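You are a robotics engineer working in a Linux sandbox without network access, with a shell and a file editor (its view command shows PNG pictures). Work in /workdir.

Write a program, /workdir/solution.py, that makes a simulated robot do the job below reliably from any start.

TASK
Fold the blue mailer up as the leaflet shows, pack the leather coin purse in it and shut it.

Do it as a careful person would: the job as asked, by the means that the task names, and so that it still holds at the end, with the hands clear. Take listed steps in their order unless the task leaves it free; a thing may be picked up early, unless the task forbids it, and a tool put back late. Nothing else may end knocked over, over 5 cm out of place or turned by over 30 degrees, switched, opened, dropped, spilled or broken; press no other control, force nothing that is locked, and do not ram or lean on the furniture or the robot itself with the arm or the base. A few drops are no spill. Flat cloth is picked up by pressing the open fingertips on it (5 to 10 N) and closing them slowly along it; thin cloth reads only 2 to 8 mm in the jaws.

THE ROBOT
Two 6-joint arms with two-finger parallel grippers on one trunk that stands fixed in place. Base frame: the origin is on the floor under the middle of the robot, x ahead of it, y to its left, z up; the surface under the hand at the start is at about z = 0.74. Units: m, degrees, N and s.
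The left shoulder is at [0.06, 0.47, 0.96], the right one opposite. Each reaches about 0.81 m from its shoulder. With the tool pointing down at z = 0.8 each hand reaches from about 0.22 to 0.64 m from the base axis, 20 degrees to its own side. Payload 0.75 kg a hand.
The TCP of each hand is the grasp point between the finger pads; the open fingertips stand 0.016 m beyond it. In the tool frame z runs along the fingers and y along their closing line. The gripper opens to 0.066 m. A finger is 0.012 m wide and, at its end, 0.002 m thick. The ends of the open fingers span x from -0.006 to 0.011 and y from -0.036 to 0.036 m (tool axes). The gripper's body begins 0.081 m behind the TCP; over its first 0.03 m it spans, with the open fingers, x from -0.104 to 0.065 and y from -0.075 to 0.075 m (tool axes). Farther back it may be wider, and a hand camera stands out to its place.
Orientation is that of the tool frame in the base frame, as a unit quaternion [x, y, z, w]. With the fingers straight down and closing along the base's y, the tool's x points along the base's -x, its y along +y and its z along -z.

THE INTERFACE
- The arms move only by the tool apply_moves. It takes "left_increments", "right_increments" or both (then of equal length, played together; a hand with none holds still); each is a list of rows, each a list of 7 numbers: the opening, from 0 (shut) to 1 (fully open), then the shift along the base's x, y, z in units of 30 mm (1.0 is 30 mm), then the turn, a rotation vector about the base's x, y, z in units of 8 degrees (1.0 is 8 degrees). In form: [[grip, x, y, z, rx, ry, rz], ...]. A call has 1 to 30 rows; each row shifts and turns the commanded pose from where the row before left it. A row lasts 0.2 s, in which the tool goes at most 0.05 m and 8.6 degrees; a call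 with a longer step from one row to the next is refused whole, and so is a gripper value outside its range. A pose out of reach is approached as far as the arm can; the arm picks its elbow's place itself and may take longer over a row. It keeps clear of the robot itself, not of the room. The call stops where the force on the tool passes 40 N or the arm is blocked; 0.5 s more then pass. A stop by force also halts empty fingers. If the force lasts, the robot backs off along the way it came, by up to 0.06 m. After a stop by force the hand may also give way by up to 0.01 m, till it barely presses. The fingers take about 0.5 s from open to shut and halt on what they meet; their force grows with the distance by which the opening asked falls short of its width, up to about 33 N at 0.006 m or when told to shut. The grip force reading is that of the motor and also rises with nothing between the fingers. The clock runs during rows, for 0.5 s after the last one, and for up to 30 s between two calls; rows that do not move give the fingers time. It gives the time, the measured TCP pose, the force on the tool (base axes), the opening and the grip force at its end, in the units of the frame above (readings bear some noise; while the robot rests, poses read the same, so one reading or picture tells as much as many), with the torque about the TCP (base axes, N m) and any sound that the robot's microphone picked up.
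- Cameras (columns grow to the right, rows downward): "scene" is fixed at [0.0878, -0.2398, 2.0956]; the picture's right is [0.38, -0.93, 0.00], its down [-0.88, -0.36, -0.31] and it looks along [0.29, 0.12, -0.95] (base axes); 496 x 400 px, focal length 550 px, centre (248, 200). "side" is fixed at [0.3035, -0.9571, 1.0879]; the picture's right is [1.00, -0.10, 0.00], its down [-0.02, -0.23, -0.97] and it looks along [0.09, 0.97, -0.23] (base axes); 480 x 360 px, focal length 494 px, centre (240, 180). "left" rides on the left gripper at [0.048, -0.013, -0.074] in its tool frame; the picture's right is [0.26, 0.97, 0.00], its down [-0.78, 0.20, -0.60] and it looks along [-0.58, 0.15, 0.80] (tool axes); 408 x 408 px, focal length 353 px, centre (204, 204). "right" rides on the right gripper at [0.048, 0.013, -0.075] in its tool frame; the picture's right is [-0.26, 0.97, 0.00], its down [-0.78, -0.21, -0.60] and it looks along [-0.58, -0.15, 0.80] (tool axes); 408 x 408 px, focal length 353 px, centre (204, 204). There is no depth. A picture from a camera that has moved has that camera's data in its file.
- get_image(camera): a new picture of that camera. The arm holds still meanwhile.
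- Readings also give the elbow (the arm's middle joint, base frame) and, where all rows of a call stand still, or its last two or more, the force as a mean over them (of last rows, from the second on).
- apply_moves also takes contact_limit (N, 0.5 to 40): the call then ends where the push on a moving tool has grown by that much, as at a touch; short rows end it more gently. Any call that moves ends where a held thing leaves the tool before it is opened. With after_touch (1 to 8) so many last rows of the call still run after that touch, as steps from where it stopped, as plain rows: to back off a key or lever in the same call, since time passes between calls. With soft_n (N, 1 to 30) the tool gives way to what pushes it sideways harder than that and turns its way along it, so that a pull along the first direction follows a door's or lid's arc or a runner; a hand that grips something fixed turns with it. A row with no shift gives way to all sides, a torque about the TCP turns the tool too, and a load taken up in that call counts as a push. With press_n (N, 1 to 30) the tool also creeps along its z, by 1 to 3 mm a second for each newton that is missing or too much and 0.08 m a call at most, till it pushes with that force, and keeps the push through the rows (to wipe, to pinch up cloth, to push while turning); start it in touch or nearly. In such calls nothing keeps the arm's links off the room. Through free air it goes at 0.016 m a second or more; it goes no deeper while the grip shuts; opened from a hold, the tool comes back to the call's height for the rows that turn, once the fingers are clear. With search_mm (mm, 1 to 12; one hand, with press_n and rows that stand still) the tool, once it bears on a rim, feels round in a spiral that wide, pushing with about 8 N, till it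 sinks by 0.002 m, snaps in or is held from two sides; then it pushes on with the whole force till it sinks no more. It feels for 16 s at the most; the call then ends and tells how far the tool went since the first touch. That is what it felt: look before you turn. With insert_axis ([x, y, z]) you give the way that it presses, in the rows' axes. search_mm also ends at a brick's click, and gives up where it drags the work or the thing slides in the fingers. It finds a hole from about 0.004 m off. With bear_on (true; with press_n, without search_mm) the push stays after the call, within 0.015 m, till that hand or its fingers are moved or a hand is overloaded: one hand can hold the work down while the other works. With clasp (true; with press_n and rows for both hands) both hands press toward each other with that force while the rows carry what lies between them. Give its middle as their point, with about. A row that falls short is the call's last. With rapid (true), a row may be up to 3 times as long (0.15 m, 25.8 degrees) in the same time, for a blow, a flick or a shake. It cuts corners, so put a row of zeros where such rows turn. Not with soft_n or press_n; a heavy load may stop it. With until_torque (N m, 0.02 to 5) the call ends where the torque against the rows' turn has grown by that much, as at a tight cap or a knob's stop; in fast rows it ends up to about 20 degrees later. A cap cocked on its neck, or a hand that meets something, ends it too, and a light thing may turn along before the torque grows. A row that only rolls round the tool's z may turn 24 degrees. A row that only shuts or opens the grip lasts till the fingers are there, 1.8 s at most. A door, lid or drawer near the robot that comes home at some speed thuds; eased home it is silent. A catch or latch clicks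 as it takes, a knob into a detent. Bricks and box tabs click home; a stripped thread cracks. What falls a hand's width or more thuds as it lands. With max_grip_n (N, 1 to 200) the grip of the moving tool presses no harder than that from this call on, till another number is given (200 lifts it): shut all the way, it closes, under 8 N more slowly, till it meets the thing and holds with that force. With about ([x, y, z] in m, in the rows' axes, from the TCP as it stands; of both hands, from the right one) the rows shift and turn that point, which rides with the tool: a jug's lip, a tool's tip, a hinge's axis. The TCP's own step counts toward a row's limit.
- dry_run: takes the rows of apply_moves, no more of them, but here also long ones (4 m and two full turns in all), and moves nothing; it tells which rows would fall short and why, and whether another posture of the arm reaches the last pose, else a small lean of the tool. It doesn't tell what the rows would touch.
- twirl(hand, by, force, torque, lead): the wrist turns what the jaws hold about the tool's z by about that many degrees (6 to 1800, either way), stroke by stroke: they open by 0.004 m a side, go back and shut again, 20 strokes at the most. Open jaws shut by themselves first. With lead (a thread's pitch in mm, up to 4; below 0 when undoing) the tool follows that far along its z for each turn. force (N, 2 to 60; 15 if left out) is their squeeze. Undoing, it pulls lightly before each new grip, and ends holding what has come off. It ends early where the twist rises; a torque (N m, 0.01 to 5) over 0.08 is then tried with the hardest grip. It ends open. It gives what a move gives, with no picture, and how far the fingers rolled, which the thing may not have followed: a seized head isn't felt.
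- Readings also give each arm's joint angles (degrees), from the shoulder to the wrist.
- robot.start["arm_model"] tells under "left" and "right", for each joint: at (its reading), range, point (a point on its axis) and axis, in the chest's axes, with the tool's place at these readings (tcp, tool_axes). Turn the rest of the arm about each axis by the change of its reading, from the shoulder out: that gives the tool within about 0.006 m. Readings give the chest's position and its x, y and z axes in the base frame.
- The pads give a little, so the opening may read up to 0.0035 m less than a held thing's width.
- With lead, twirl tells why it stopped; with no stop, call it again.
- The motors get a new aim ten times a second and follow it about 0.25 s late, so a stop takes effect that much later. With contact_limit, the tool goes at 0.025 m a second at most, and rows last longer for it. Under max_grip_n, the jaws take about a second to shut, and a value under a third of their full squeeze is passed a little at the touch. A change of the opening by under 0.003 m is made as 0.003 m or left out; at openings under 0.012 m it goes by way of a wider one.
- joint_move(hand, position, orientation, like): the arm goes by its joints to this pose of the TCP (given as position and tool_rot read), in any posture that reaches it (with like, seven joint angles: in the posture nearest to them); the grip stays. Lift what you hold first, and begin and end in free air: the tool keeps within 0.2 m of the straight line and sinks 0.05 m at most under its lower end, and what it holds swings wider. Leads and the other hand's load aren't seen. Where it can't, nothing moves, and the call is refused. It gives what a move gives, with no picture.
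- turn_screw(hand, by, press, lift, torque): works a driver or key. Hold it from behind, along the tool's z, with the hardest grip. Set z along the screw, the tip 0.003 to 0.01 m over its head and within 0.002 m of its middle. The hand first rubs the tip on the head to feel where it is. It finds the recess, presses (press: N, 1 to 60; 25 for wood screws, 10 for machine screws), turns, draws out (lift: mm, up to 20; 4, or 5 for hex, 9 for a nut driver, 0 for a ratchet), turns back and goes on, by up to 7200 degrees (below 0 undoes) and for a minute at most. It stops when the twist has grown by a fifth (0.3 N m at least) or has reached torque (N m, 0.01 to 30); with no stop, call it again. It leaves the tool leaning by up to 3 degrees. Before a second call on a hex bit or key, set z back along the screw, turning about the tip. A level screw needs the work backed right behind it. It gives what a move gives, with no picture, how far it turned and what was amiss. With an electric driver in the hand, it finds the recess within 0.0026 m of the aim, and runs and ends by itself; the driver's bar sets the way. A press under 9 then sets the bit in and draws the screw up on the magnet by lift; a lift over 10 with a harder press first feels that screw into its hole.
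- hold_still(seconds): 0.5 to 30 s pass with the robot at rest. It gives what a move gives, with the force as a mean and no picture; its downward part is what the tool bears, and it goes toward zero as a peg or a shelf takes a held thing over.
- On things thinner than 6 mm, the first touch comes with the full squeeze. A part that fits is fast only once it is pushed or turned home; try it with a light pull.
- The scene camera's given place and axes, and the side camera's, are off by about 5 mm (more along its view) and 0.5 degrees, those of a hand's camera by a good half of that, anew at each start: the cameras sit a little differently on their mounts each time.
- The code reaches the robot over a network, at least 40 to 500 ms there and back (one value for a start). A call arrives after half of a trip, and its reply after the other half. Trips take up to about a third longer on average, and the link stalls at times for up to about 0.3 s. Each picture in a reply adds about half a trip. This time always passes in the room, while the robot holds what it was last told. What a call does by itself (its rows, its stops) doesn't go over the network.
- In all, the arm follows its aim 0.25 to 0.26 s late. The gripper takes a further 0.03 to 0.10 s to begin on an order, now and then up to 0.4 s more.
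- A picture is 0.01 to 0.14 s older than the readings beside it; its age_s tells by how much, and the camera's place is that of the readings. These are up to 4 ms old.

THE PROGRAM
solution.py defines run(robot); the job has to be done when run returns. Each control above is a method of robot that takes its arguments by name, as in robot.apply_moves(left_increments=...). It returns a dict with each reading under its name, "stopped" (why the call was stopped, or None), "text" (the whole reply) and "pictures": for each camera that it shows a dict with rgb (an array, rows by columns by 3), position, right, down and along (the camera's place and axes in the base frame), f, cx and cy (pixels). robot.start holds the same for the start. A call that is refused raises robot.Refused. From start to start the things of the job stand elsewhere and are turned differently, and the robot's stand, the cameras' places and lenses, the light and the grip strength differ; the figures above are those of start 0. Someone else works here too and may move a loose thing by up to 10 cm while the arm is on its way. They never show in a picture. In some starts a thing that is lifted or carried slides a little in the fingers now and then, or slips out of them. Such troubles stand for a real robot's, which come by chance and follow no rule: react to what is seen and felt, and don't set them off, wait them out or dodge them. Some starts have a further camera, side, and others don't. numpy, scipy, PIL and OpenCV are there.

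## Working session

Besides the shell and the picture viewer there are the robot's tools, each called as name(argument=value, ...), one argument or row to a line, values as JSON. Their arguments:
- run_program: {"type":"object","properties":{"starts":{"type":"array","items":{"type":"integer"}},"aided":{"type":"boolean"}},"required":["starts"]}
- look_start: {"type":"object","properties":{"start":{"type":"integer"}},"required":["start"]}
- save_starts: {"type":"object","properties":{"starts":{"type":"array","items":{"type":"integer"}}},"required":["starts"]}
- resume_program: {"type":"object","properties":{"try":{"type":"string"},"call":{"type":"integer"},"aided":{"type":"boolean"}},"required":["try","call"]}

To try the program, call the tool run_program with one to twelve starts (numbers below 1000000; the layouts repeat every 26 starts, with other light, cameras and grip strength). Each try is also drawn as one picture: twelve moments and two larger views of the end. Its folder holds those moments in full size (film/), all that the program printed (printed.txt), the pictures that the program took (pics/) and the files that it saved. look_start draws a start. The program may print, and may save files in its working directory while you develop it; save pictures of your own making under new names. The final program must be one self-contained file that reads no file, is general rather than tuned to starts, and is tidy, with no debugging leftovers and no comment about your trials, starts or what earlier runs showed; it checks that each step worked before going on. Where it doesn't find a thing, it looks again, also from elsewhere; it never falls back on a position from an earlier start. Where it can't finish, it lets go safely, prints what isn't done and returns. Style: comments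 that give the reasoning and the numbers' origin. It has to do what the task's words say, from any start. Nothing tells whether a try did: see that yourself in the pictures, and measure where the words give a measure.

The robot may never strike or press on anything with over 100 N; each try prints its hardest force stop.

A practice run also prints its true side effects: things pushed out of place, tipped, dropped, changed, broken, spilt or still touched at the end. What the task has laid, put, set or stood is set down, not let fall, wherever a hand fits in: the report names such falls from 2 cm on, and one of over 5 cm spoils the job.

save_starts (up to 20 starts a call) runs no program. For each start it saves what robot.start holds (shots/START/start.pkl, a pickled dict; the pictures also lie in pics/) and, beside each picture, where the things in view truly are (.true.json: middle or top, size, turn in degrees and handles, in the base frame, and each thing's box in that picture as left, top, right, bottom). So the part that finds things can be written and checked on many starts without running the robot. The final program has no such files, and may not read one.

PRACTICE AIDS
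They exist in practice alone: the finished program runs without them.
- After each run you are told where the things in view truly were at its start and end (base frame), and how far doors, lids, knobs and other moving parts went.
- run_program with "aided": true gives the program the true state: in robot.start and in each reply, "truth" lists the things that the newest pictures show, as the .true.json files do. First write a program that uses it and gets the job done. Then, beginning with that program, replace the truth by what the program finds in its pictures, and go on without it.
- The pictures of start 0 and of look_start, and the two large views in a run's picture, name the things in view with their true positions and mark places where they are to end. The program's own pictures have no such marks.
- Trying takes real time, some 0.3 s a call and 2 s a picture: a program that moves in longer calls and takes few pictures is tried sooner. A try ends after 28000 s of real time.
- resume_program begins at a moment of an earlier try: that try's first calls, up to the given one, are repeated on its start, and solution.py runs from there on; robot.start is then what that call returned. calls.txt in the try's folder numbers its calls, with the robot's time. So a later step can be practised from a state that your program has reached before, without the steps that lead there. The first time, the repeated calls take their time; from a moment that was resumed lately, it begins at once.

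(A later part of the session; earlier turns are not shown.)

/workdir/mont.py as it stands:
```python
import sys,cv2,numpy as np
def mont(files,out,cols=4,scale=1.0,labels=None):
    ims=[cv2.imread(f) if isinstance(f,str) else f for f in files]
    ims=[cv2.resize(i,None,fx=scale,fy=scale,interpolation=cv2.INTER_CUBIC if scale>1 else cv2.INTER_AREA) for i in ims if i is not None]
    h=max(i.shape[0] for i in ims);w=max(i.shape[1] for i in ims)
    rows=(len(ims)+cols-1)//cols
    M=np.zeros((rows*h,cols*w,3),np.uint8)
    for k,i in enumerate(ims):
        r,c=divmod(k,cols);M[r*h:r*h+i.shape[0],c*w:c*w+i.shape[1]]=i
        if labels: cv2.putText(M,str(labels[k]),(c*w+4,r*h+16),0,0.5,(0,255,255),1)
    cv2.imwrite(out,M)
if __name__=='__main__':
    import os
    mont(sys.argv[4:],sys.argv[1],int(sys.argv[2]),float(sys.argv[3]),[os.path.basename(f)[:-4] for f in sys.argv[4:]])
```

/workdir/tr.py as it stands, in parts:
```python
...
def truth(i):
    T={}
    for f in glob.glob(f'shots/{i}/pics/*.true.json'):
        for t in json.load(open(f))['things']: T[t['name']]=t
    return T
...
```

run_program(
  starts=[3],
  aided=true,
)

```text
start 3: the program ran to its end; ended at 19 s after 23 calls; force stops 0; side effects: none; picture: runs/003_start3/film.png
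truly, at the start (base frame, m): blue mailer middle [0.441, 0.15, 0.741], turned -82.0 degrees; leather coin purse middle [0.605, -0.085, 0.752], turned -3.0 degrees; blue mailer inside top [0.445, 0.151, 0.742], turned -82.0 degrees; blue mailer left front ear middle [0.353, 0.245, 0.741], turned to -0.0 degrees (shut 90.0, open 0.0); blue mailer left outer wall middle [0.425, 0.26, 0.741], turned to -0.0 degrees (shut 90.0, open 0.0); blue mailer front wall middle [0.368, 0.14, 0.741], turned to 0.0 degrees (shut 90.0, open 0.0); blue mailer left wall top middle [0.421, 0.287, 0.741], turned to -0.0 degrees (shut 90.0, open 0.0); blue mailer left inner wall middle [0.418, 0.312, 0.741], turned to 0.0 degrees (shut 90.0, open 0.0); blue mailer left back ear middle [0.499, 0.266, 0.741], turned to 0.0 degrees (shut 90.0, open 0.0); blue mailer back wall middle [0.516, 0.161, 0.741], turned to -0.0 degrees (shut 90.0, open 0.0); blue mailer right front ear middle [0.384, 0.035, 0.741], turned to -0.0 degrees (shut 90.0, open 0.0); blue mailer right outer wall middle [0.458, 0.041, 0.741], turned to -0.0 degrees (shut 90.0, open 0.0); blue mailer left lid wing middle [0.576, 0.266, 0.741], turned to 0.0 degrees (shut 90.0, open 0.0); blue mailer right wall top middle [0.462, 0.014, 0.741], turned to 0.0 degrees (shut 90.0, open 0.0); blue mailer lid middle [0.589, 0.172, 0.741], turned to -0.0 degrees (shut 90.0, open 0.0); blue mailer right back ear middle [0.53, 0.056, 0.741], turned to 0.0 degrees (shut 90.0, open 0.0)
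truly, at the end (base frame, m): blue mailer middle [0.441, 0.15, 0.741], turned -82.0 degrees; leather coin purse middle [0.605, -0.085, 0.752], turned -3.0 degrees; blue mailer inside top [0.445, 0.151, 0.742], turned -82.0 degrees; blue mailer right back ear middle [0.53, 0.056, 0.741], turned to 0.0 degrees (shut 90.0, open 0.0); blue mailer back wall middle [0.516, 0.161, 0.741], turned to -0.0 degrees (shut 90.0, open 0.0); blue mailer right outer wall middle [0.458, 0.041, 0.741], turned to -0.0 degrees (shut 90.0, open 0.0); blue mailer right lid wing middle [0.604, 0.079, 0.741], turned to 0.0 degrees (shut 90.0, open 0.0); blue mailer lid middle [0.589, 0.172, 0.741], turned to -0.0 degrees (shut 90.0, open 0.0); blue mailer right wall top middle [0.462, 0.014, 0.741], turned to 0.0 degrees (shut 90.0, open 0.0); blue mailer right inner wall middle [0.465, -0.011, 0.741], turned to 0.0 degrees (shut 90.0, open 0.0); blue mailer right front ear middle [0.384, 0.035, 0.741], turned to -0.0 degrees (shut 90.0, open 0.0); blue mailer front wall middle [0.368, 0.14, 0.741], turned to 0.0 degrees (shut 90.0, open 0.0); blue mailer tuck flap middle [0.658, 0.182, 0.741], turned to -0.0 degrees (shut 90.0, open 0.0); blue mailer left back ear middle [0.499, 0.266, 0.741], turned to 0.0 degrees (shut 90.0, open 0.0); blue mailer left lid wing middle [0.576, 0.266, 0.741], turned to 0.0 degrees (shut 90.0, open 0.0); blue mailer left outer wall middle [0.425, 0.26, 0.741], turned to -0.0 degrees (shut 90.0, open 0.0)
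truly, parts that move: blue mailer left front ear turns from 90 (shut) to 0 (open) degrees: -0 at the start, -0 to -0 on the way, -0 at the end; blue mailer left outer wall turns from 90 (shut) to 0 (open) degrees: -0 at the start, -0 to -0 on the way, -0 at the end; blue mailer front wall turns from 90 (shut) to 0 (open) degrees: 0 at the start, 0 to 0 on the way, 0 at the end; blue mailer left wall top turns from 90 (shut) to 0 (open) degrees: -0 at the start, -0 to -0 on the way, -0 at the end; blue mailer left inner wall turns from 90 (shut) to 0 (open) degrees: 0 at the start, 0 to 0 on the way, 0 at the end; blue mailer left back ear turns from 90 (shut) to 0 (open) degrees: 0 at the start, 0 to 0 on the way, 0 at the end; blue mailer back wall turns from 90 (shut) to 0 (open) degrees: -0 at the start, -0 to -0 on the way, -0 at the end; blue mailer right front ear turns from 90 (shut) to 0 (open) degrees: -0 at the start, -0 to -0 on the way, -0 at the end
_moment: [-0.02, 0.12, -0.02]
left_width: 0.066
left_grasp_force: 0.1
left_joint angles: [40.1, 5.2, 0.0, 86.5, -0.2, 89.0, 39.9]
left_elbow: [0.1259, 0.4141, 1.2529]
right_position: [0.3469, -0.3539, 1.0039]
right_tool_rot: [0.003, 1.0, -0.006, 0.001]
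right_wrist_force: [-8.2, -3.8, -2.1]
right_moment: [-0.07, 0.34, -0.01]
right_width: 0.066
right_grasp_force: 0.0
right_joint angles: [22.5, -8.1, 0.0, 110.0, -0.6, 78.3, 22.9]
right_elbow: [0.075, -0.4642, 1.2651]
right joints allow a turn about the tool's z of: [150.0, -190.0]
chest position: [-0.0001, 0.0001, 0.96]
chest axes: [[1.0, 0.0, 0.0], [0.0, 1.0, 0.0], [0.0, 0.0, 1.0]]
['stopped', 'text', 'time_s', 'left_position', 'left_tool_rot', 'left_wrist_force', 'left_moment', 'left_width', 'left_grasp_force', 'left_joint angles', 'left_elbow', 'right_position', 'right_tool_rot', 'right_wrist_force', 'right_moment', 'right_width', 'right_grasp_force', 'right_joint angles', 'right_elbow', "right joints allow a turn about the tool's z of", 'chest position', 'chest axes', 'truth', 'pictures']
[0.3474, -0.3526, 1.0035] [0.003, 1.0, -0.006, 0.002] 3.6
[0.3476, -0.3525, 1.0036] [0.003, 1.0, -0.006, 0.002] 4.3
[0.3477, -0.3524, 1.0037] [0.003, 1.0, -0.005, 0.003] 5.1
[0.3482, -0.3519, 1.0036] [0.003, 1.0, -0.005, 0.003] 5.9
[0.3488, -0.351, 1.0035] [0.003, 1.0, -0.004, 0.005] 6.6
[0.3492, -0.3507, 1.0034] [0.003, 1.0, -0.004, 0.006] 7.4
[0.3497, -0.3503, 1.0026] [0.002, 1.0, -0.004, 0.006] 8.2
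[0.3495, -0.3492, 1.0016] [0.002, 1.0, -0.004, 0.005] 8.9
[0.3486, -0.3473, 1.0011] [0.002, 1.0, -0.004, 0.005] 9.7
[0.3488, -0.3459, 0.9999] [0.002, 1.0, -0.005, 0.004] 10.5
[0.3481, -0.3436, 0.9996] [0.003, 1.0, -0.005, 0.004] 11.2
left want [0.36 0.15 1.  ] got [0.3583 0.1516 1.0025] rot err [-0.1 -0.6  0.1] None [-16.5, 11.7, -6.2] []
taken
['stopped', 'text', 'taken', 'truth', 'pictures']
{'position': array([0.352 , 0.1387, 1.0906]), 'right': array([-0.2244,  0.9664,  0.1253]), 'down': array([0.9689, 0.2075, 0.1353]), 'along': array([ 0.1048,  0.1518, -0.9829]), 'f': 353.0, 'cx': 204.0, 'cy': 204.0, 'age_s': 0.049}
left want [0.4  0.15 0.88] got [0.3984 0.1505 0.8806] rot err [-0.   0.3  0.4] None [-3.6, 2.5, 2.6] []
left want [0.42 0.2  0.86] got [0.4208 0.1976 0.8564] rot err [0.1 0.4 0.2] None [8.9, -6.0, 1.8] []
left want [0.5 0.1 1. ] got [0.5021 0.1018 0.9805] rot err [ 1.8  1.7 -0.7] None [-5.7, 6.2, -6.3] []
left want [0.52 0.1  0.9 ] got [0.5191 0.0973 0.9224] rot err [-1.5 -1.8 -0. ] None [2.8, -3.5, 5.2] []
```

```bash
cd /workdir; ls -R runs | head -60; cat runs/003_start3/calls.txt | cut -c1-250; head -c 1500 runs/003_start3/printed.txt; python3 mont.py v/a.png 3 1.5 runs/003_start3/pics/0{0[1-9],[1-9]?}*.png
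```

```text
runs:
003_start3

runs/003_start3:
calls.txt
film
film.png
pics
printed.txt
solution.py

runs/003_start3/film:
00_0s.png
01_0s.png
02_5s.png
03_5s.png
04_5s.png
05_10s.png
06_10s.png
07_16s.png
08_16s.png
09_16s.png
10_19s.png
11_19s.png

runs/003_start3/pics:
000_left.json
000_left.png
000_right.json
000_right.png
000_scene.json
000_scene.png
000_side.json
000_side.png
016_left.json
016_left.png
018_left.json
018_left.png
021_left.json
021_left.png
022_side.json
022_side.png
024_left.json
024_left.png
026_left.json
026_left.png
1 2.8 s apply_moves
2 3.6 s apply_moves
3 4.3 s apply_moves
4 5.1 s apply_moves
5 5.9 s apply_moves
6 6.6 s apply_moves
7 7.4 s apply_moves
8 8.2 s apply_moves
9 8.9 s apply_moves
10 9.7 s apply_moves
11 10.5 s apply_moves
12 11.2 s apply_moves
13 12.8 s apply_moves
14 12.9 s get_image
15 14.5 s apply_moves
16 14.6 s get_image
17 15.6 s apply_moves
18 15.7 s get_image
19 15.8 s get_image
20 18.1 s apply_moves
21 18.1 s get_image
22 19.4 s apply_moves
23 19.4 s get_image
/workdir/runs/003_start3 ['stopped', 'text', 'time_s', 'left_position', 'left_tool_rot', 'left_wrist_force', 'left_moment', 'left_width', 'left_grasp_force', 'left_joint angles', 'left_elbow', 'right_position', 'right_tool_rot', 'right_wrist_force', 'right_moment', 'right_width', 'right_grasp_force', 'right_joint angles', 'right_elbow', 'chest position', 'chest axes', 'truth', 'pictures', 'arm_model'] ['Refused', '__class__', '__delattr__', '__dict__', '__dir__', '__doc__', '__eq__', '__firstlineno__', '__format__', '__ge__', '__getattr__', '__getattribute__', '__getstate__', '__gt__', '__hash__', '__init__', '__init_subclass__', '__le__', '__lt__', '__module__', '__ne__', '__new__', '__reduce__', '__reduce_ex__', '__repr__', '__setattr__', '__sizeof__', '__static_attributes__',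 '__str__', '__subclasshook__', '__weakref__', '_answer', '_n', 'start']
right want [ 0.35 -0.35  1.  ] got [ 0.3469 -0.3539  1.0039] rot err [-0.7 -0.1 -0.3] None [-8.2, -3.8, -2.1] []
time_s: 2.8
left_position: [0.3542, 0.2235, 1.0446]
left_tool_rot: [0.001, 1.0, 0.005, -0.004]
left_wrist_force: [0.9, -1.1, 0.8]
left_moment: [-0.02, 0.12, -0.02]
left_width: 0.066
left_grasp_force: 0.1
left_joint angles: [40.1, 5.2, 0.0, 86.5, -0.2, 89.0, 39.9]
left_elbow: [0.1259, 0.4141, 1.2529]
right_position: [0.3469, -0.3539, 1.0039]
right_tool_rot: [0.003, 1.0, -0.006, 0.001]
right_wrist_force: [-8.2, -3.8, -2.1]
right_moment: [-0.07, 0.34, -0.01]
right_width: 0.066
right_grasp_force: 0.0
right_joint angles: [22[ WARN:0@0.012] global loadsave.cpp:275 findDecoder imread_('runs/003_start3/pics/00[1-9]*.png'): can't open/read file: check file path/integrity
```

View /workdir/v/a.png

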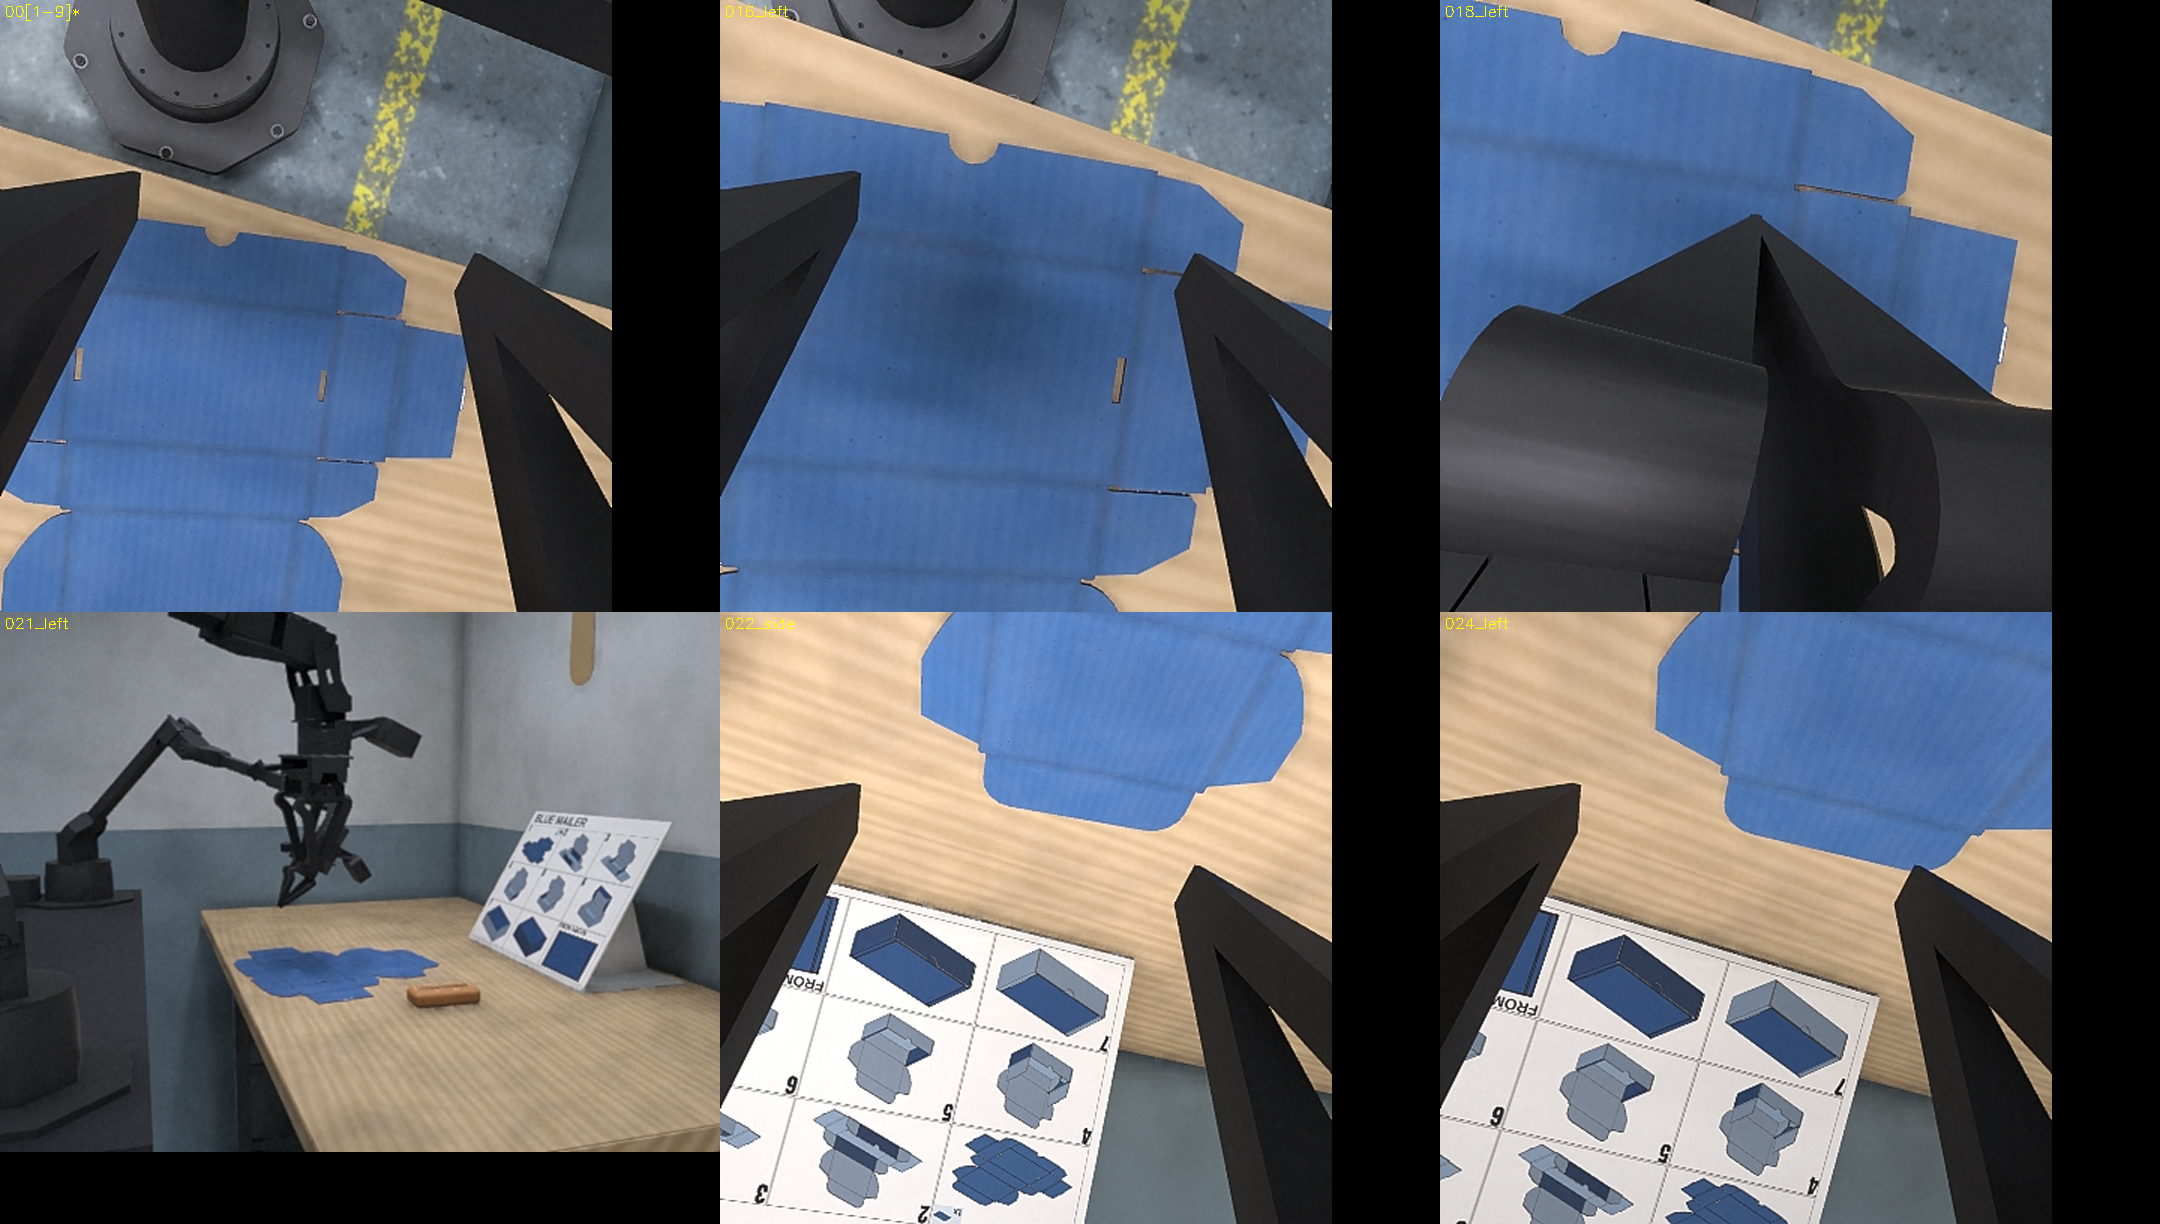

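```bash
cd /workdir; python3 - <<'E'
import cv2,numpy as np,json
im=cv2.imread('runs/003_start3/pics/024_left.png')
c=cv2.rotate(im[190:408,60:290],cv2.ROTATE_180)
cv2.imwrite('v/a.png',cv2.resize(c,None,fx=5,fy=5,interpolation=cv2.INTER_CUBIC))
E
```

```text
(no output)
```

View /workdir/v/a.png

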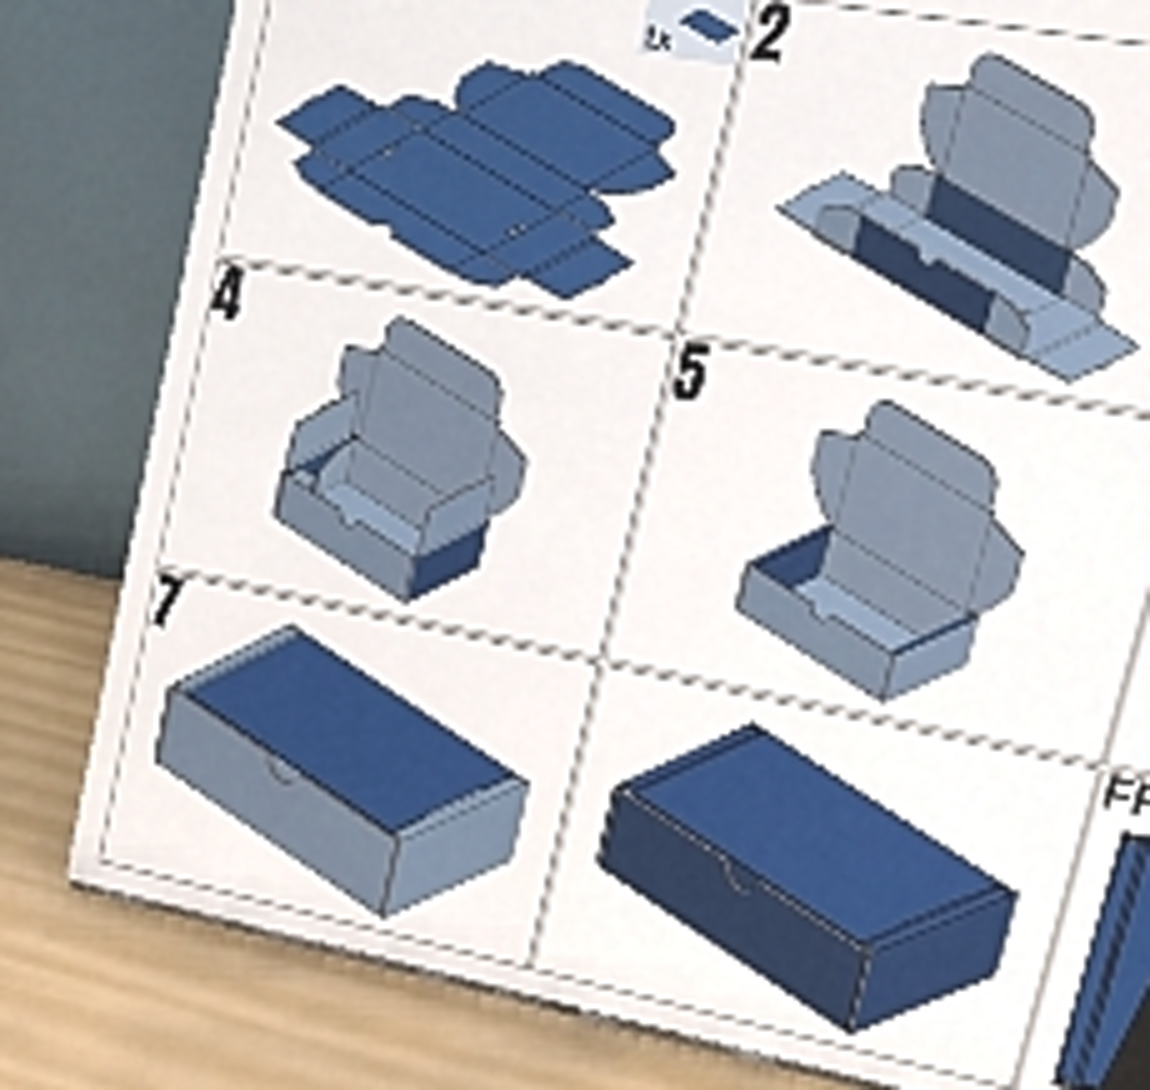

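```bash
cd /workdir; cat > lib0.py <<'E'
import numpy as np, time, os, pickle, cv2
from scipy.spatial.transform import Rotation as Rot
HANDS=('left','right')
def frame(z,xhint):
    z=np.array(z,float);z/=np.linalg.norm(z)
    x=np.array(xhint,float);x=x-z*(x@z);x/=np.linalg.norm(x)
    return Rot.from_matrix(np.c_[x,np.cross(z,x),z])
class Rig:
    def __init__(s,robot):
        s.robot=robot;s.r=robot.start;s.log=[]
        s.cmd={h:s.read(h) for h in HANDS};s.grip={h:1.0 for h in HANDS}
        s.truth={t['name']:t for t in robot.start.get('truth',[])}
    def read(s,h):
        return np.array(s.r[h+'_position']),Rot.from_quat(s.r[h+'_tool_rot'])
    def line(s,h,p,R=None,g=None,step=0.03,turn=7,start=None,n=None):
        p0,R0,g0=start or (*s.cmd[h],s.grip[h])
        R=R0 if R is None else R; g=g0 if g is None else g
        d=np.array(p)-p0; rv=(R*R0.inv()).as_rotvec()
        n=n or int(max(1,np.ceil(np.linalg.norm(d)/step),np.ceil(np.degrees(np.linalg.norm(rv))/turn)))
        return [(p0+d*k/n,Rot.from_rotvec(rv*k/n)*R0,g) for k in range(1,n+1)]
    def play(s,paths,**kw):
        n=max(len(v) for v in paths.values())
        paths={h:v+[v[-1]]*(n-len(v)) for h,v in paths.items()}
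        for a in range(0,n,30):
            args={}
            for h,v in paths.items():
                p0,R0=s.cmd[h];rows=[]
                for p,R,g in v[a:a+30]:
                    rows.append([float(g),*map(float,(p-p0)/0.03),*map(float,(R*R0.inv()).as_rotvec(degrees=True)/8)])
                    p0,R0=p,R
                args[h+'_increments']=rows;s.cmd[h]=(p0,R0);s.grip[h]=g
            s.r=s.robot.apply_moves(**args,**kw)
            s.log.append(('move',{h:(s.cmd[h][0],s.cmd[h][1].as_quat()) for h in HANDS},s.r))
            if s.r['stopped']:
                print('STOPPED',s.r['stopped'])
                for h in paths: s.cmd[h]=s.read(h)
                break
        return s.r
    def go(s,h,p,R=None,g=None,step=0.03,hold=0,**kw):
        v=s.line(h,p,R,g,step);return s.play({h:v+[v[-1]]*hold},**kw)
    def look(s,cam):
        r=s.robot.get_image(camera=cam)
        for t in r.get('truth',[]): s.truth[t['name']]=t
        s.log.append(('pic',cam,r,s.r))
        return r['pictures'][cam]
    def show(s,h,tag=''):
        p,R=s.read(h);c,C=s.cmd[h]
        print(tag,h,'p',p,'err mm',((p-c)*1000).round(1),'rot',(R*C.inv()).as_rotvec(degrees=True).round(1),'F',s.r[h+'_wrist_force'],'w',s.r[h+'_width'])
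    def dump(s):
        pickle.dump((s.robot.start,s.log),open('log.pkl','wb'))
E
cat > e1.py <<'E'
def run(robot):
    g=Rig(robot);rng=np.random.default_rng(0)
    m=g.truth['blue mailer'];c=np.array(m['centre'])
    for h,sg in(('left',1),('right',-1)):
        o='left' if h=='right' else 'right'
        g.go(o,[0.33,-sg*0.36,1.0],frame([0,0,-1],[-1,0,0]))
        for k in range(22):
            tilt=np.radians(rng.uniform(5,50));az=np.radians(rng.uniform(20,100))
            z=[np.sin(tilt)*np.cos(az),-sg*np.sin(tilt)*np.sin(az),-np.cos(tilt)]
            ro=np.radians(rng.uniform(-30,120))
            R=frame(z,[-np.cos(ro),sg*np.sin(ro),0.0]) if True else None
            R=frame(z,[np.cos(ro),-sg*np.sin(ro),0.0])*Rot.from_euler('z',0)
            M=R.as_matrix();al=M@np.array([-0.58,sg*0.15,0.8]);cp=M@np.array([0.048,-sg*0.013,-0.074])
            if al[2]>-0.5: continue
            tgt=c+np.array([rng.uniform(-0.04,0.12),sg*rng.uniform(-0.03,0.1),0])
            hz=rng.uniform(0.06,0.16)
            t=(hz+cp[2])/-al[2];p=tgt-al*t-cp
            if p[0]<0.27: continue
            g.go(h,p,R,hold=2);g.show(h,k);g.look(h)
        g.go(h,[0.33,sg*0.36,1.0],frame([0,0,-1],[-1,0,0]))
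    g.look('scene');g.look('side')
    g.dump()
E
python3 - <<'E'
import pickle,numpy as np
d=pickle.load(open('/workdir/shots/3/start.pkl','rb'))
print(d['left_tool_rot'], {k:v for k,v in d['pictures']['left'].items() if k!='rgb'})
E
```

```text
[0.001, 1.0, 0.004, -0.004] {'position': array([0.3053, 0.2098, 1.119 ]), 'right': array([-0.2549,  0.9669,  0.0115]), 'down': array([0.782 , 0.1991, 0.5907]), 'along': array([ 0.5689,  0.1595, -0.8068]), 'f': 353.0, 'cx': 204.0, 'cy': 204.0, 'age_s': 0.031}
```

```bash
cd /workdir; cat > e1.py <<'E'
def run(robot):
    g=Rig(robot);rng=np.random.default_rng(0)
    m=g.truth['blue mailer'];c=np.array(m['centre'])
    for h,sg in(('left',1),('right',-1)):
        o='left' if h=='right' else 'right'
        g.go(o,[0.33,-sg*0.40,1.0],frame([0,0,-1],[-1,0,0]))
        k=0
        while k<16:
            tilt=np.radians(rng.uniform(5,40));az=np.radians(rng.uniform(20,120))
            z=[np.sin(tilt)*np.cos(az),-sg*np.sin(tilt)*np.sin(az),-np.cos(tilt)]
            ro=np.radians(rng.uniform(-80,100))
            R=frame(z,[-np.cos(ro),sg*np.sin(ro),0.0])
            M=R.as_matrix();al=M@np.array([-0.58,sg*0.15,0.8]);cp=M@np.array([0.048,-sg*0.013,-0.074])
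            if al[2]>-0.6: continue
            tgt=c+np.array([rng.uniform(-0.04,0.14),sg*rng.uniform(-0.03,0.1),0])
            hz=rng.uniform(0.06,0.16)
            t=(hz+cp[2])/-al[2];p=tgt-al*t-cp
            w=p-0.2*M[:,2]
            if p[0]<0.27 or np.linalg.norm(w-[0.06,sg*0.47,0.96])>0.58: continue
            g.go(h,p,R,hold=2);g.show(h,k);g.look(h);k+=1
        g.go(h,[0.33,sg*0.40,1.0],frame([0,0,-1],[-1,0,0]))
    g.look('scene');g.look('side')
    g.dump()
E
cat lib0.py e1.py > solution.py
```

```text
(no output)
```

run_program(
  starts=[17,20],
  aided=true,
)

```text
start 17: the program ran to its end; ended at 108 s after 70 calls; force stops 0; side effects: none; picture: runs/004_start17/film.png
truly, at the start (base frame, m): blue mailer middle [0.351, 0.014, 0.741], turned -87.0 degrees; leather coin purse middle [0.529, -0.206, 0.752], turned -82.0 degrees; blue mailer inside top [0.355, 0.014, 0.742], turned -87.0 degrees; blue mailer right inner wall middle [0.36, -0.149, 0.741], turned to 0.0 degrees (shut 90.0, open 0.0); blue mailer right wall top middle [0.358, -0.124, 0.741], turned to 0.0 degrees (shut 90.0, open 0.0); blue mailer right outer wall middle [0.357, -0.097, 0.741], turned to -0.0 degrees (shut 90.0, open 0.0); blue mailer right back ear middle [0.43, -0.088, 0.741], turned to 0.0 degrees (shut 90.0, open 0.0); blue mailer right front ear middle [0.283, -0.096, 0.741], turned to -0.0 degrees (shut 90.0, open 0.0); blue mailer left front ear middle [0.272, 0.116, 0.741], turned to -0.0 degrees (shut 90.0, open 0.0); blue mailer right lid wing middle [0.506, -0.072, 0.741], turned to 0.0 degrees (shut 90.0, open 0.0); blue mailer left outer wall middle [0.345, 0.125, 0.741], turned to -0.0 degrees (shut 90.0, open 0.0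); blue mailer front wall middle [0.276, 0.01, 0.741], turned to -0.0 degrees (shut 90.0, open 0.0); blue mailer left wall top middle [0.343, 0.151, 0.741], turned to 0.0 degrees (shut 90.0, open 0.0); blue mailer left inner wall middle [0.342, 0.177, 0.741], turned to 0.0 degrees (shut 90.0, open 0.0); blue mailer left back ear middle [0.418, 0.124, 0.741], turned to 0.0 degrees (shut 90.0, open 0.0); blue mailer back wall middle [0.426, 0.018, 0.741], turned to -0.0 degrees (shut 90.0, open 0.0)
truly, at the end (base frame, m): blue mailer middle [0.351, 0.014, 0.741], turned -87.0 degrees; leather coin purse middle [0.529, -0.206, 0.752], turned -82.0 degrees; blue mailer inside top [0.355, 0.014, 0.742], turned -87.0 degrees; blue mailer left inner wall middle [0.342, 0.177, 0.741], turned to 0.0 degrees (shut 90.0, open 0.0); blue mailer right inner wall middle [0.36, -0.149, 0.741], turned to 0.0 degrees (shut 90.0, open 0.0); blue mailer left wall top middle [0.343, 0.151, 0.741], turned to 0.0 degrees (shut 90.0, open 0.0); blue mailer right wall top middle [0.358, -0.124, 0.741], turned to 0.0 degrees (shut 90.0, open 0.0); blue mailer left outer wall middle [0.345, 0.125, 0.741], turned to -0.0 degrees (shut 90.0, open 0.0); blue mailer left back ear middle [0.418, 0.124, 0.741], turned to 0.0 degrees (shut 90.0, open 0.0); blue mailer left front ear middle [0.272, 0.116, 0.741], turned to -0.0 degrees (shut 90.0, open 0.0); blue mailer right outer wall middle [0.357, -0.097, 0.741], turned to -0.0 degrees (shut 90.0, open 0.0); blue mailer right front ear middle [0.283, -0.096, 0.741], turned to -0.0 degrees (shut 90.0, open 0.0); blue mailer right back ear middle [0.43, -0.088, 0.741], turned to 0.0 degrees (shut 90.0, open 0.0); blue mailer left lid wing middle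 [0.496, 0.116, 0.741], turned to 0.0 degrees (shut 90.0, open 0.0); blue mailer right lid wing middle [0.506, -0.072, 0.741], turned to 0.0 degrees (shut 90.0, open 0.0)
truly, parts that move: blue mailer right inner wall turns from 90 (shut) to 0 (open) degrees: 0 at the start, 0 to 0 on the way, 0 at the end; blue mailer right wall top turns from 90 (shut) to 0 (open) degrees: 0 at the start, 0 to 0 on the way, 0 at the end; blue mailer right outer wall turns from 90 (shut) to 0 (open) degrees: -0 at the start, -0 to -0 on the way, -0 at the end; blue mailer right back ear turns from 90 (shut) to 0 (open) degrees: 0 at the start, 0 to 0 on the way, 0 at the end; blue mailer right front ear turns from 90 (shut) to 0 (open) degrees: -0 at the start, -0 to -0 on the way, -0 at the end; blue mailer left front ear turns from 90 (shut) to 0 (open) degrees: -0 at the start, -0 to -0 on the way, -0 at the end; blue mailer right lid wing turns from 90 (shut) to 0 (open) degrees: 0 at the start, 0 to 0 on the way, 0 at the end; blue mailer left outer wall turns from 90 (shut) to 0 (open) degrees: -0 at the start, -0 to -0 on the way, -0 at the end
688 0.1217 0.8757] err mm [-5.   4.3  1.8] rot [-0.4  1.2 -0. ] F [-9.7, 7.4, 1.8] w 0.0659
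10 left p [0.4316 0.1318 0.8266] err mm [-3.6  2.8  2.4] rot [-0.2  1.7  0.1] F [-11.6, 8.9, 1.5] w 0.0659
11 left p [0.3634 0.056  0.8793] err mm [ -1.6   3.7 -14.8] rot [1.5 0.9 0.3] F [13.7, -11.1, -3.4] w 0.0659
12 left p [ 0.4061 -0.0053  0.8142] err mm [-2.8  6.9  0.7] rot [ 0.6 -0.1  0.5] F [-8.9, 13.0, 3.6] w 0.0659
13 left p [0.3687 0.0917 0.8157] err mm [ -4.4   4.  -14.1] rot [0.8 1.6 0.2] F [6.8, -7.7, -6.8] w 0.0659
14 left p [0.3893 0.1063 0.8424] err mm [ -7.6   3.8 -13.9] rot [0.6 1.9 0.2] F [-2.3, 1.4, -6.6] w 0.0659
15 left p [0.3734 0.0892 0.8127] err mm [0.6 1.1 7.4] rot [-0.  -1.2  0.2] F [3.9, -1.2, 4.1] w 0.0659
0 right p [ 0.2809 -0.069   0.8803] err mm [-1.7 -4.2  1.7] rot [-0.5 -0.5 -0.2] F [-4.6, -11.3, 1.7] w 0.0659
1 right p [ 0.4003 -0.1341  0.8419] err mm [-2.  -1.4  6.5] rot [0.8 0.4 0.3] F [0.8, 1.2, 5.2] w 0.0659
2 right p [ 0.3555 -0.0504  0.8546] err mm [ -1.3  -5.8 -13.2] rot [-2.2  0.6 -0.9] F [4.2, 5.4, -4.8] w 0.0659
3 right p [ 0.3706 -0.03    0.8207] err mm [-1.4 -5.3  3. ] rot [-0.8 -0.3 -0.9] F [-5.6, -11.1, 4.7] w 0.0659
4 right p [ 0.3382 -0.0306  0.855 ] err mm [-1.7 -3.9  1.4] rot [ 0.4 -0.1 -0.5] F [-7.3, -7.4, 1.6] w 0.0659
5 right p [ 0.2776 -0.0683  0.8121] err mm [-0.9 -5.8 -8.4] rot [-1.2  0.4 -0.9] F [6.9, 9.1, -7.1] w 0.0659
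6 right p [ 0.2922 -0.0588  0.8101] err mm [-0.7 -4.6  2.8] rot [ 0.3  0.2 -0.7] F [-5.5, -10.7, 1.7] w 0.0659
7 right p [0.3179 0.0462 0.8857] err mm [-1.1 -5.4 -2.2] rot [-1.7 -0.3 -0.3] F [-5.6, -9.5, 0.8] w 0.0659
8 right p [0.366  0.0207 0.8507] err mm [ -1.9  -7.5 -21.4] rot [-2.7  1.1 -0.4] F [11.1, 15.2, -4.3] w 0.0659
9 right p [ 0.338  -0.166   0.8516] err mm [-3.3 -3.  -9.7] rot [-0.3  1.6 -0.1] F [8.7, 9.4, -5.4] w 0.0659
10 right p [ 0.3315 -0.118   0.8163] err mm [-0.6 -3.   6.6] rot [ 0.6 -0.7 -0.6] F [2.1, 0.6, 4.5] w 0.0659
11 right p [0.3321 0.0153 0.8566] err mm [-0.7 -7.3  1.5] rot [-0.8 -0.5 -0.7] F [-8.7, -14.3, 1.1] w 0.0659
12 right p [ 0.4404 -0.0255  0.8152] err mm [-2.6 -4.8  0.3] rot [-1.5  0.1 -0.1] F [-14.6, -15.8, 1.5] w 0.0659
13 right p [ 0.3233 -0.0326  0.7974] err mm [ -2.1  -9.2 -15.9] rot [-1.9  0.6 -0.5] F [8.8, 14.6, -4.9] w 0.0659
14 right p [ 0.4035 -0.0257  0.8656] err mm [ -4.8  -3.2 -18. ] rot [-2.6  1.2 -0.3] F [11.7, 12.5, -3.9] w 0.0659
15 right p [0.3144 0.0064 0.8622] err mm [-0.2 -3.7  2.4] rot [-0.2 -0.6 -0.4] F [-5.8, -12.8, 0.5] w 0.0659

start 20: the program ran to its end; ended at 114 s after 70 calls; force stops 0; side effects: none; picture: runs/004_start20/film.png
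truly, at the start (base frame, m): blue mailer middle [0.383, 0.064, 0.741], turned -94.0 degrees; leather coin purse middle [0.456, -0.198, 0.752], turned 50.0 degrees; blue mailer inside top [0.387, 0.063, 0.742], turned -94.0 degrees; blue mailer left outer wall middle [0.391, 0.174, 0.741], turned to -0.0 degrees (shut 90.0, open 0.0); blue mailer left wall top middle [0.393, 0.201, 0.741], turned to -0.0 degrees (shut 90.0, open 0.0); blue mailer left inner wall middle [0.395, 0.226, 0.741], turned to 0.0 degrees (shut 90.0, open 0.0); blue mailer left front ear middle [0.318, 0.175, 0.741], turned to -0.0 degrees (shut 90.0, open 0.0); blue mailer left back ear middle [0.464, 0.164, 0.741], turned to 0.0 degrees (shut 90.0, open 0.0); blue mailer front wall middle [0.309, 0.069, 0.741], turned to 0.0 degrees (shut 90.0, open 0.0); blue mailer back wall middle [0.458, 0.058, 0.741], turned to -0.0 degrees (shut 90.0, open 0.0); blue mailer left lid wing middle [0.54, 0.146, 0.741], turned to 0.0 degrees (shut 90.0, open 0.0); blue mailer lid middle [0.531, 0.052, 0.741], turned to -0.0 degrees (shut 90.0, open 0.0); blue mailer right outer wall middle [0.375, -0.047, 0.741], turned to -0.0 degrees (shut 90.0, open 0.0); blue mailer right front ear middle [0.302, -0.037, 0.741], turned to -0.0 degrees (shut 90.0, open 0.0); blue mailer right back ear middle [0.448, -0.048, 0.741], turned to 0.0 degrees (shut 90.0, open 0.0); blue mailer right inner wall middle [0.371, -0.099, 0.741], turned to 0.0 degrees (shut 90.0, open 0.0)
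truly, at the end (base frame, m): blue mailer middle [0.383, 0.064, 0.741], turned -94.0 degrees; leather coin purse middle [0.456, -0.198, 0.752], turned 50.0 degrees; blue mailer inside top [0.387, 0.063, 0.742], turned -94.0 degrees; blue mailer left inner wall middle [0.395, 0.226, 0.741], turned to 0.0 degrees (shut 90.0, open 0.0); blue mailer left wall top middle [0.393, 0.201, 0.741], turned to -0.0 degrees (shut 90.0, open 0.0); blue mailer left front ear middle [0.318, 0.175, 0.741], turned to -0.0 degrees (shut 90.0, open 0.0); blue mailer left outer wall middle [0.391, 0.174, 0.741], turned to -0.0 degrees (shut 90.0, open 0.0); blue mailer left back ear middle [0.464, 0.164, 0.741], turned to 0.0 degrees (shut 90.0, open 0.0); blue mailer right inner wall middle [0.371, -0.099, 0.741], turned to 0.0 degrees (shut 90.0, open 0.0); blue mailer right wall top middle [0.373, -0.074, 0.741], turned to 0.0 degrees (shut 90.0, open 0.0); blue mailer left lid wing middle [0.54, 0.146, 0.741], turned to 0.0 degrees (shut 90.0, open 0.0); blue mailer front wall middle [0.309, 0.069, 0.741], turned to 0.0 degrees (shut 90.0, open 0.0); blue mailer right outer wall middle [0.375, -0.047, 0.741], turned to -0.0 degrees (shut 90.0, open 0.0); blue mailer right front ear middle [0.302, -0.037, 0.741], turned to -0.0 degrees (shut 90.0, open 0.0)
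truly, parts that move: blue mailer left outer wall turns from 90 (shut) to 0 (open) degrees: -0 at the start, -0 to -0 on the way, -0 at the end; blue mailer left wall top turns from 90 (shut) to 0 (open) degrees: -0 at the start, -0 to -0 on the way, -0 at the end; blue mailer left inner wall turns from 90 (shut) to 0 (open) degrees: 0 at the start, 0 to 0 on the way, 0 at the end; blue mailer left front ear turns from 90 (shut) to 0 (open) degrees: -0 at the start, -0 to -0 on the way, -0 at the end; blue mailer left back ear turns from 90 (shut) to 0 (open) degrees: 0 at the start, 0 to 0 on the way, 0 at the end; blue mailer front wall turns from 90 (shut) to 0 (open) degrees: 0 at the start, 0 to 0 on the way, 0 at the end; blue mailer back wall turns from 90 (shut) to 0 (open) degrees: -0 at the start, -0 to -0 on the way, -0 at the end; blue mailer left lid wing turns from 90 (shut) to 0 (open) degrees: 0 at the start, 0 to 0 on the way, 0 at the end
5] err mm [-0.6  1.9 -8.2] rot [ 0.9 -0.1  0.5] F [7.5, -12.5, -3.9] w 0.0659
10 left p [0.3246 0.1581 0.8958] err mm [-1.6  0.1 -4.7] rot [0.2 0.6 0.7] F [9.0, -8.7, -3.4] w 0.0659
11 left p [0.4005 0.1692 0.8759] err mm [-5.3  1.8  2. ] rot [-0.4  0.9 -0.1] F [-8.5, 5.2, 2.4] w 0.0659
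12 left p [0.4639 0.1808 0.8272] err mm [-3.3  1.8  3. ] rot [-0.5  1.7  0.2] F [-14.5, 8.8, 1.1] w 0.0659
13 left p [0.3959 0.1037 0.8806] err mm [ -1.1   1.4 -13.5] rot [1.3 0.6 0.6] F [7.4, -5.2, -4.1] w 0.0659
14 left p [0.2957 0.1547 0.7981] err mm [-1.9  5.1 -4.5] rot [0.4 1.3 0.5] F [8.1, -9.5, -4.5] w 0.0659
15 left p [ 3.931e-01 -1.000e-04  8.970e-01] err mm [-1.1  3.4 -0.6] rot [ 1.6 -0.4 -0.1] F [-15.3, 20.8, -3.8] w 0.0659
0 right p [ 0.4037 -0.0126  0.8316] err mm [-1.4 -2.9  1.8] rot [-0.1 -0.1  0.1] F [-10.8, -14.0, 1.0] w 0.0659
1 right p [ 0.4258 -0.0273  0.8583] err mm [-3.1 -2.8  2. ] rot [ 0.2  0.3 -0.2] F [-14.1, -13.0, -0.1] w 0.0659
2 right p [ 0.4045 -0.0119  0.8118] err mm [-0.3 -1.8  6.5] rot [-0.6 -0.9  0. ] F [2.6, 0.9, 4.3] w 0.0659
3 right p [ 0.3123 -0.0199  0.8627] err mm [ -2.3  -5.1 -15.9] rot [-1.6  0.7 -0.4] F [3.3, 5.6, -4.7] w 0.0659
4 right p [ 0.4313 -0.0845  0.8399] err mm [-3.  -1.8  4.5] rot [0.1 1.1 0.2] F [-3.7, -2.1, 4.1] w 0.0659
5 right p [3.856e-01 7.000e-04 8.503e-01] err mm [ -3.2  -4.7 -17.5] rot [-2.2  0.6 -0.9] F [4.0, 6.4, -5.1] w 0.0659
6 right p [0.402  0.0208 0.8196] err mm [-2.  -4.5  1.9] rot [-0.8 -0.7 -0.5] F [-6.2, -12.7, 3.3] w 0.0659
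7 right p [0.3701 0.0203 0.856 ] err mm [-1.8 -3.   2.4] rot [ 0.4  0.3 -0.5] F [-12.5, -16.5, 0.6] w 0.0659
8 right p [ 0.308  -0.0192  0.8077] err mm [ -2.5  -6.7 -12.8] rot [-1.5  0.6 -0.8] F [6.7, 8.1, -8.2] w 0.0659
9 right p [ 0.3246 -0.0091  0.8105] err mm [-0.3 -4.9  3.2] rot [ 0.5  0.5 -0.3] F [-4.1, -8.8, 1.9] w 0.0659
10 right p [0.3992 0.0732 0.8725] err mm [-0.7 -5.   0.4] rot [-1.1 -0.3 -0.4] F [-9.2, -14.6, 1.2] w 0.0659
11 right p [ 0.3709 -0.1173  0.8492] err mm [ -2.4  -4.3 -12.1] rot [-0.6  2.1  0.1] F [10.9, 11.8, -4.3] w 0.0659
12 right p [ 0.3656 -0.0683  0.8166] err mm [ 1.5 -3.3  6.9] rot [ 0.6 -0.2 -0.7] F [1.4, 0.9, 4.8] w 0.0659
13 right p [0.3576 0.0199 0.8151] err mm [ 0.2 -6.7  1.8] rot [-0.1 -0.3  0.1] F [-10.8, -16.5, 1.6] w 0.0659
14 right p [0.4365 0.0226 0.8601] err mm [ -3.8  -4.9 -23.5] rot [-3.1  1.2 -0.3] F [12.5, 15.9, -4.1] w 0.0659
15 right p [0.3458 0.0561 0.8604] err mm [-0.8 -4.   0.6] rot [-0.1 -0.6 -0.4] F [-8.7, -16.9, 0.4] w 0.0659
```

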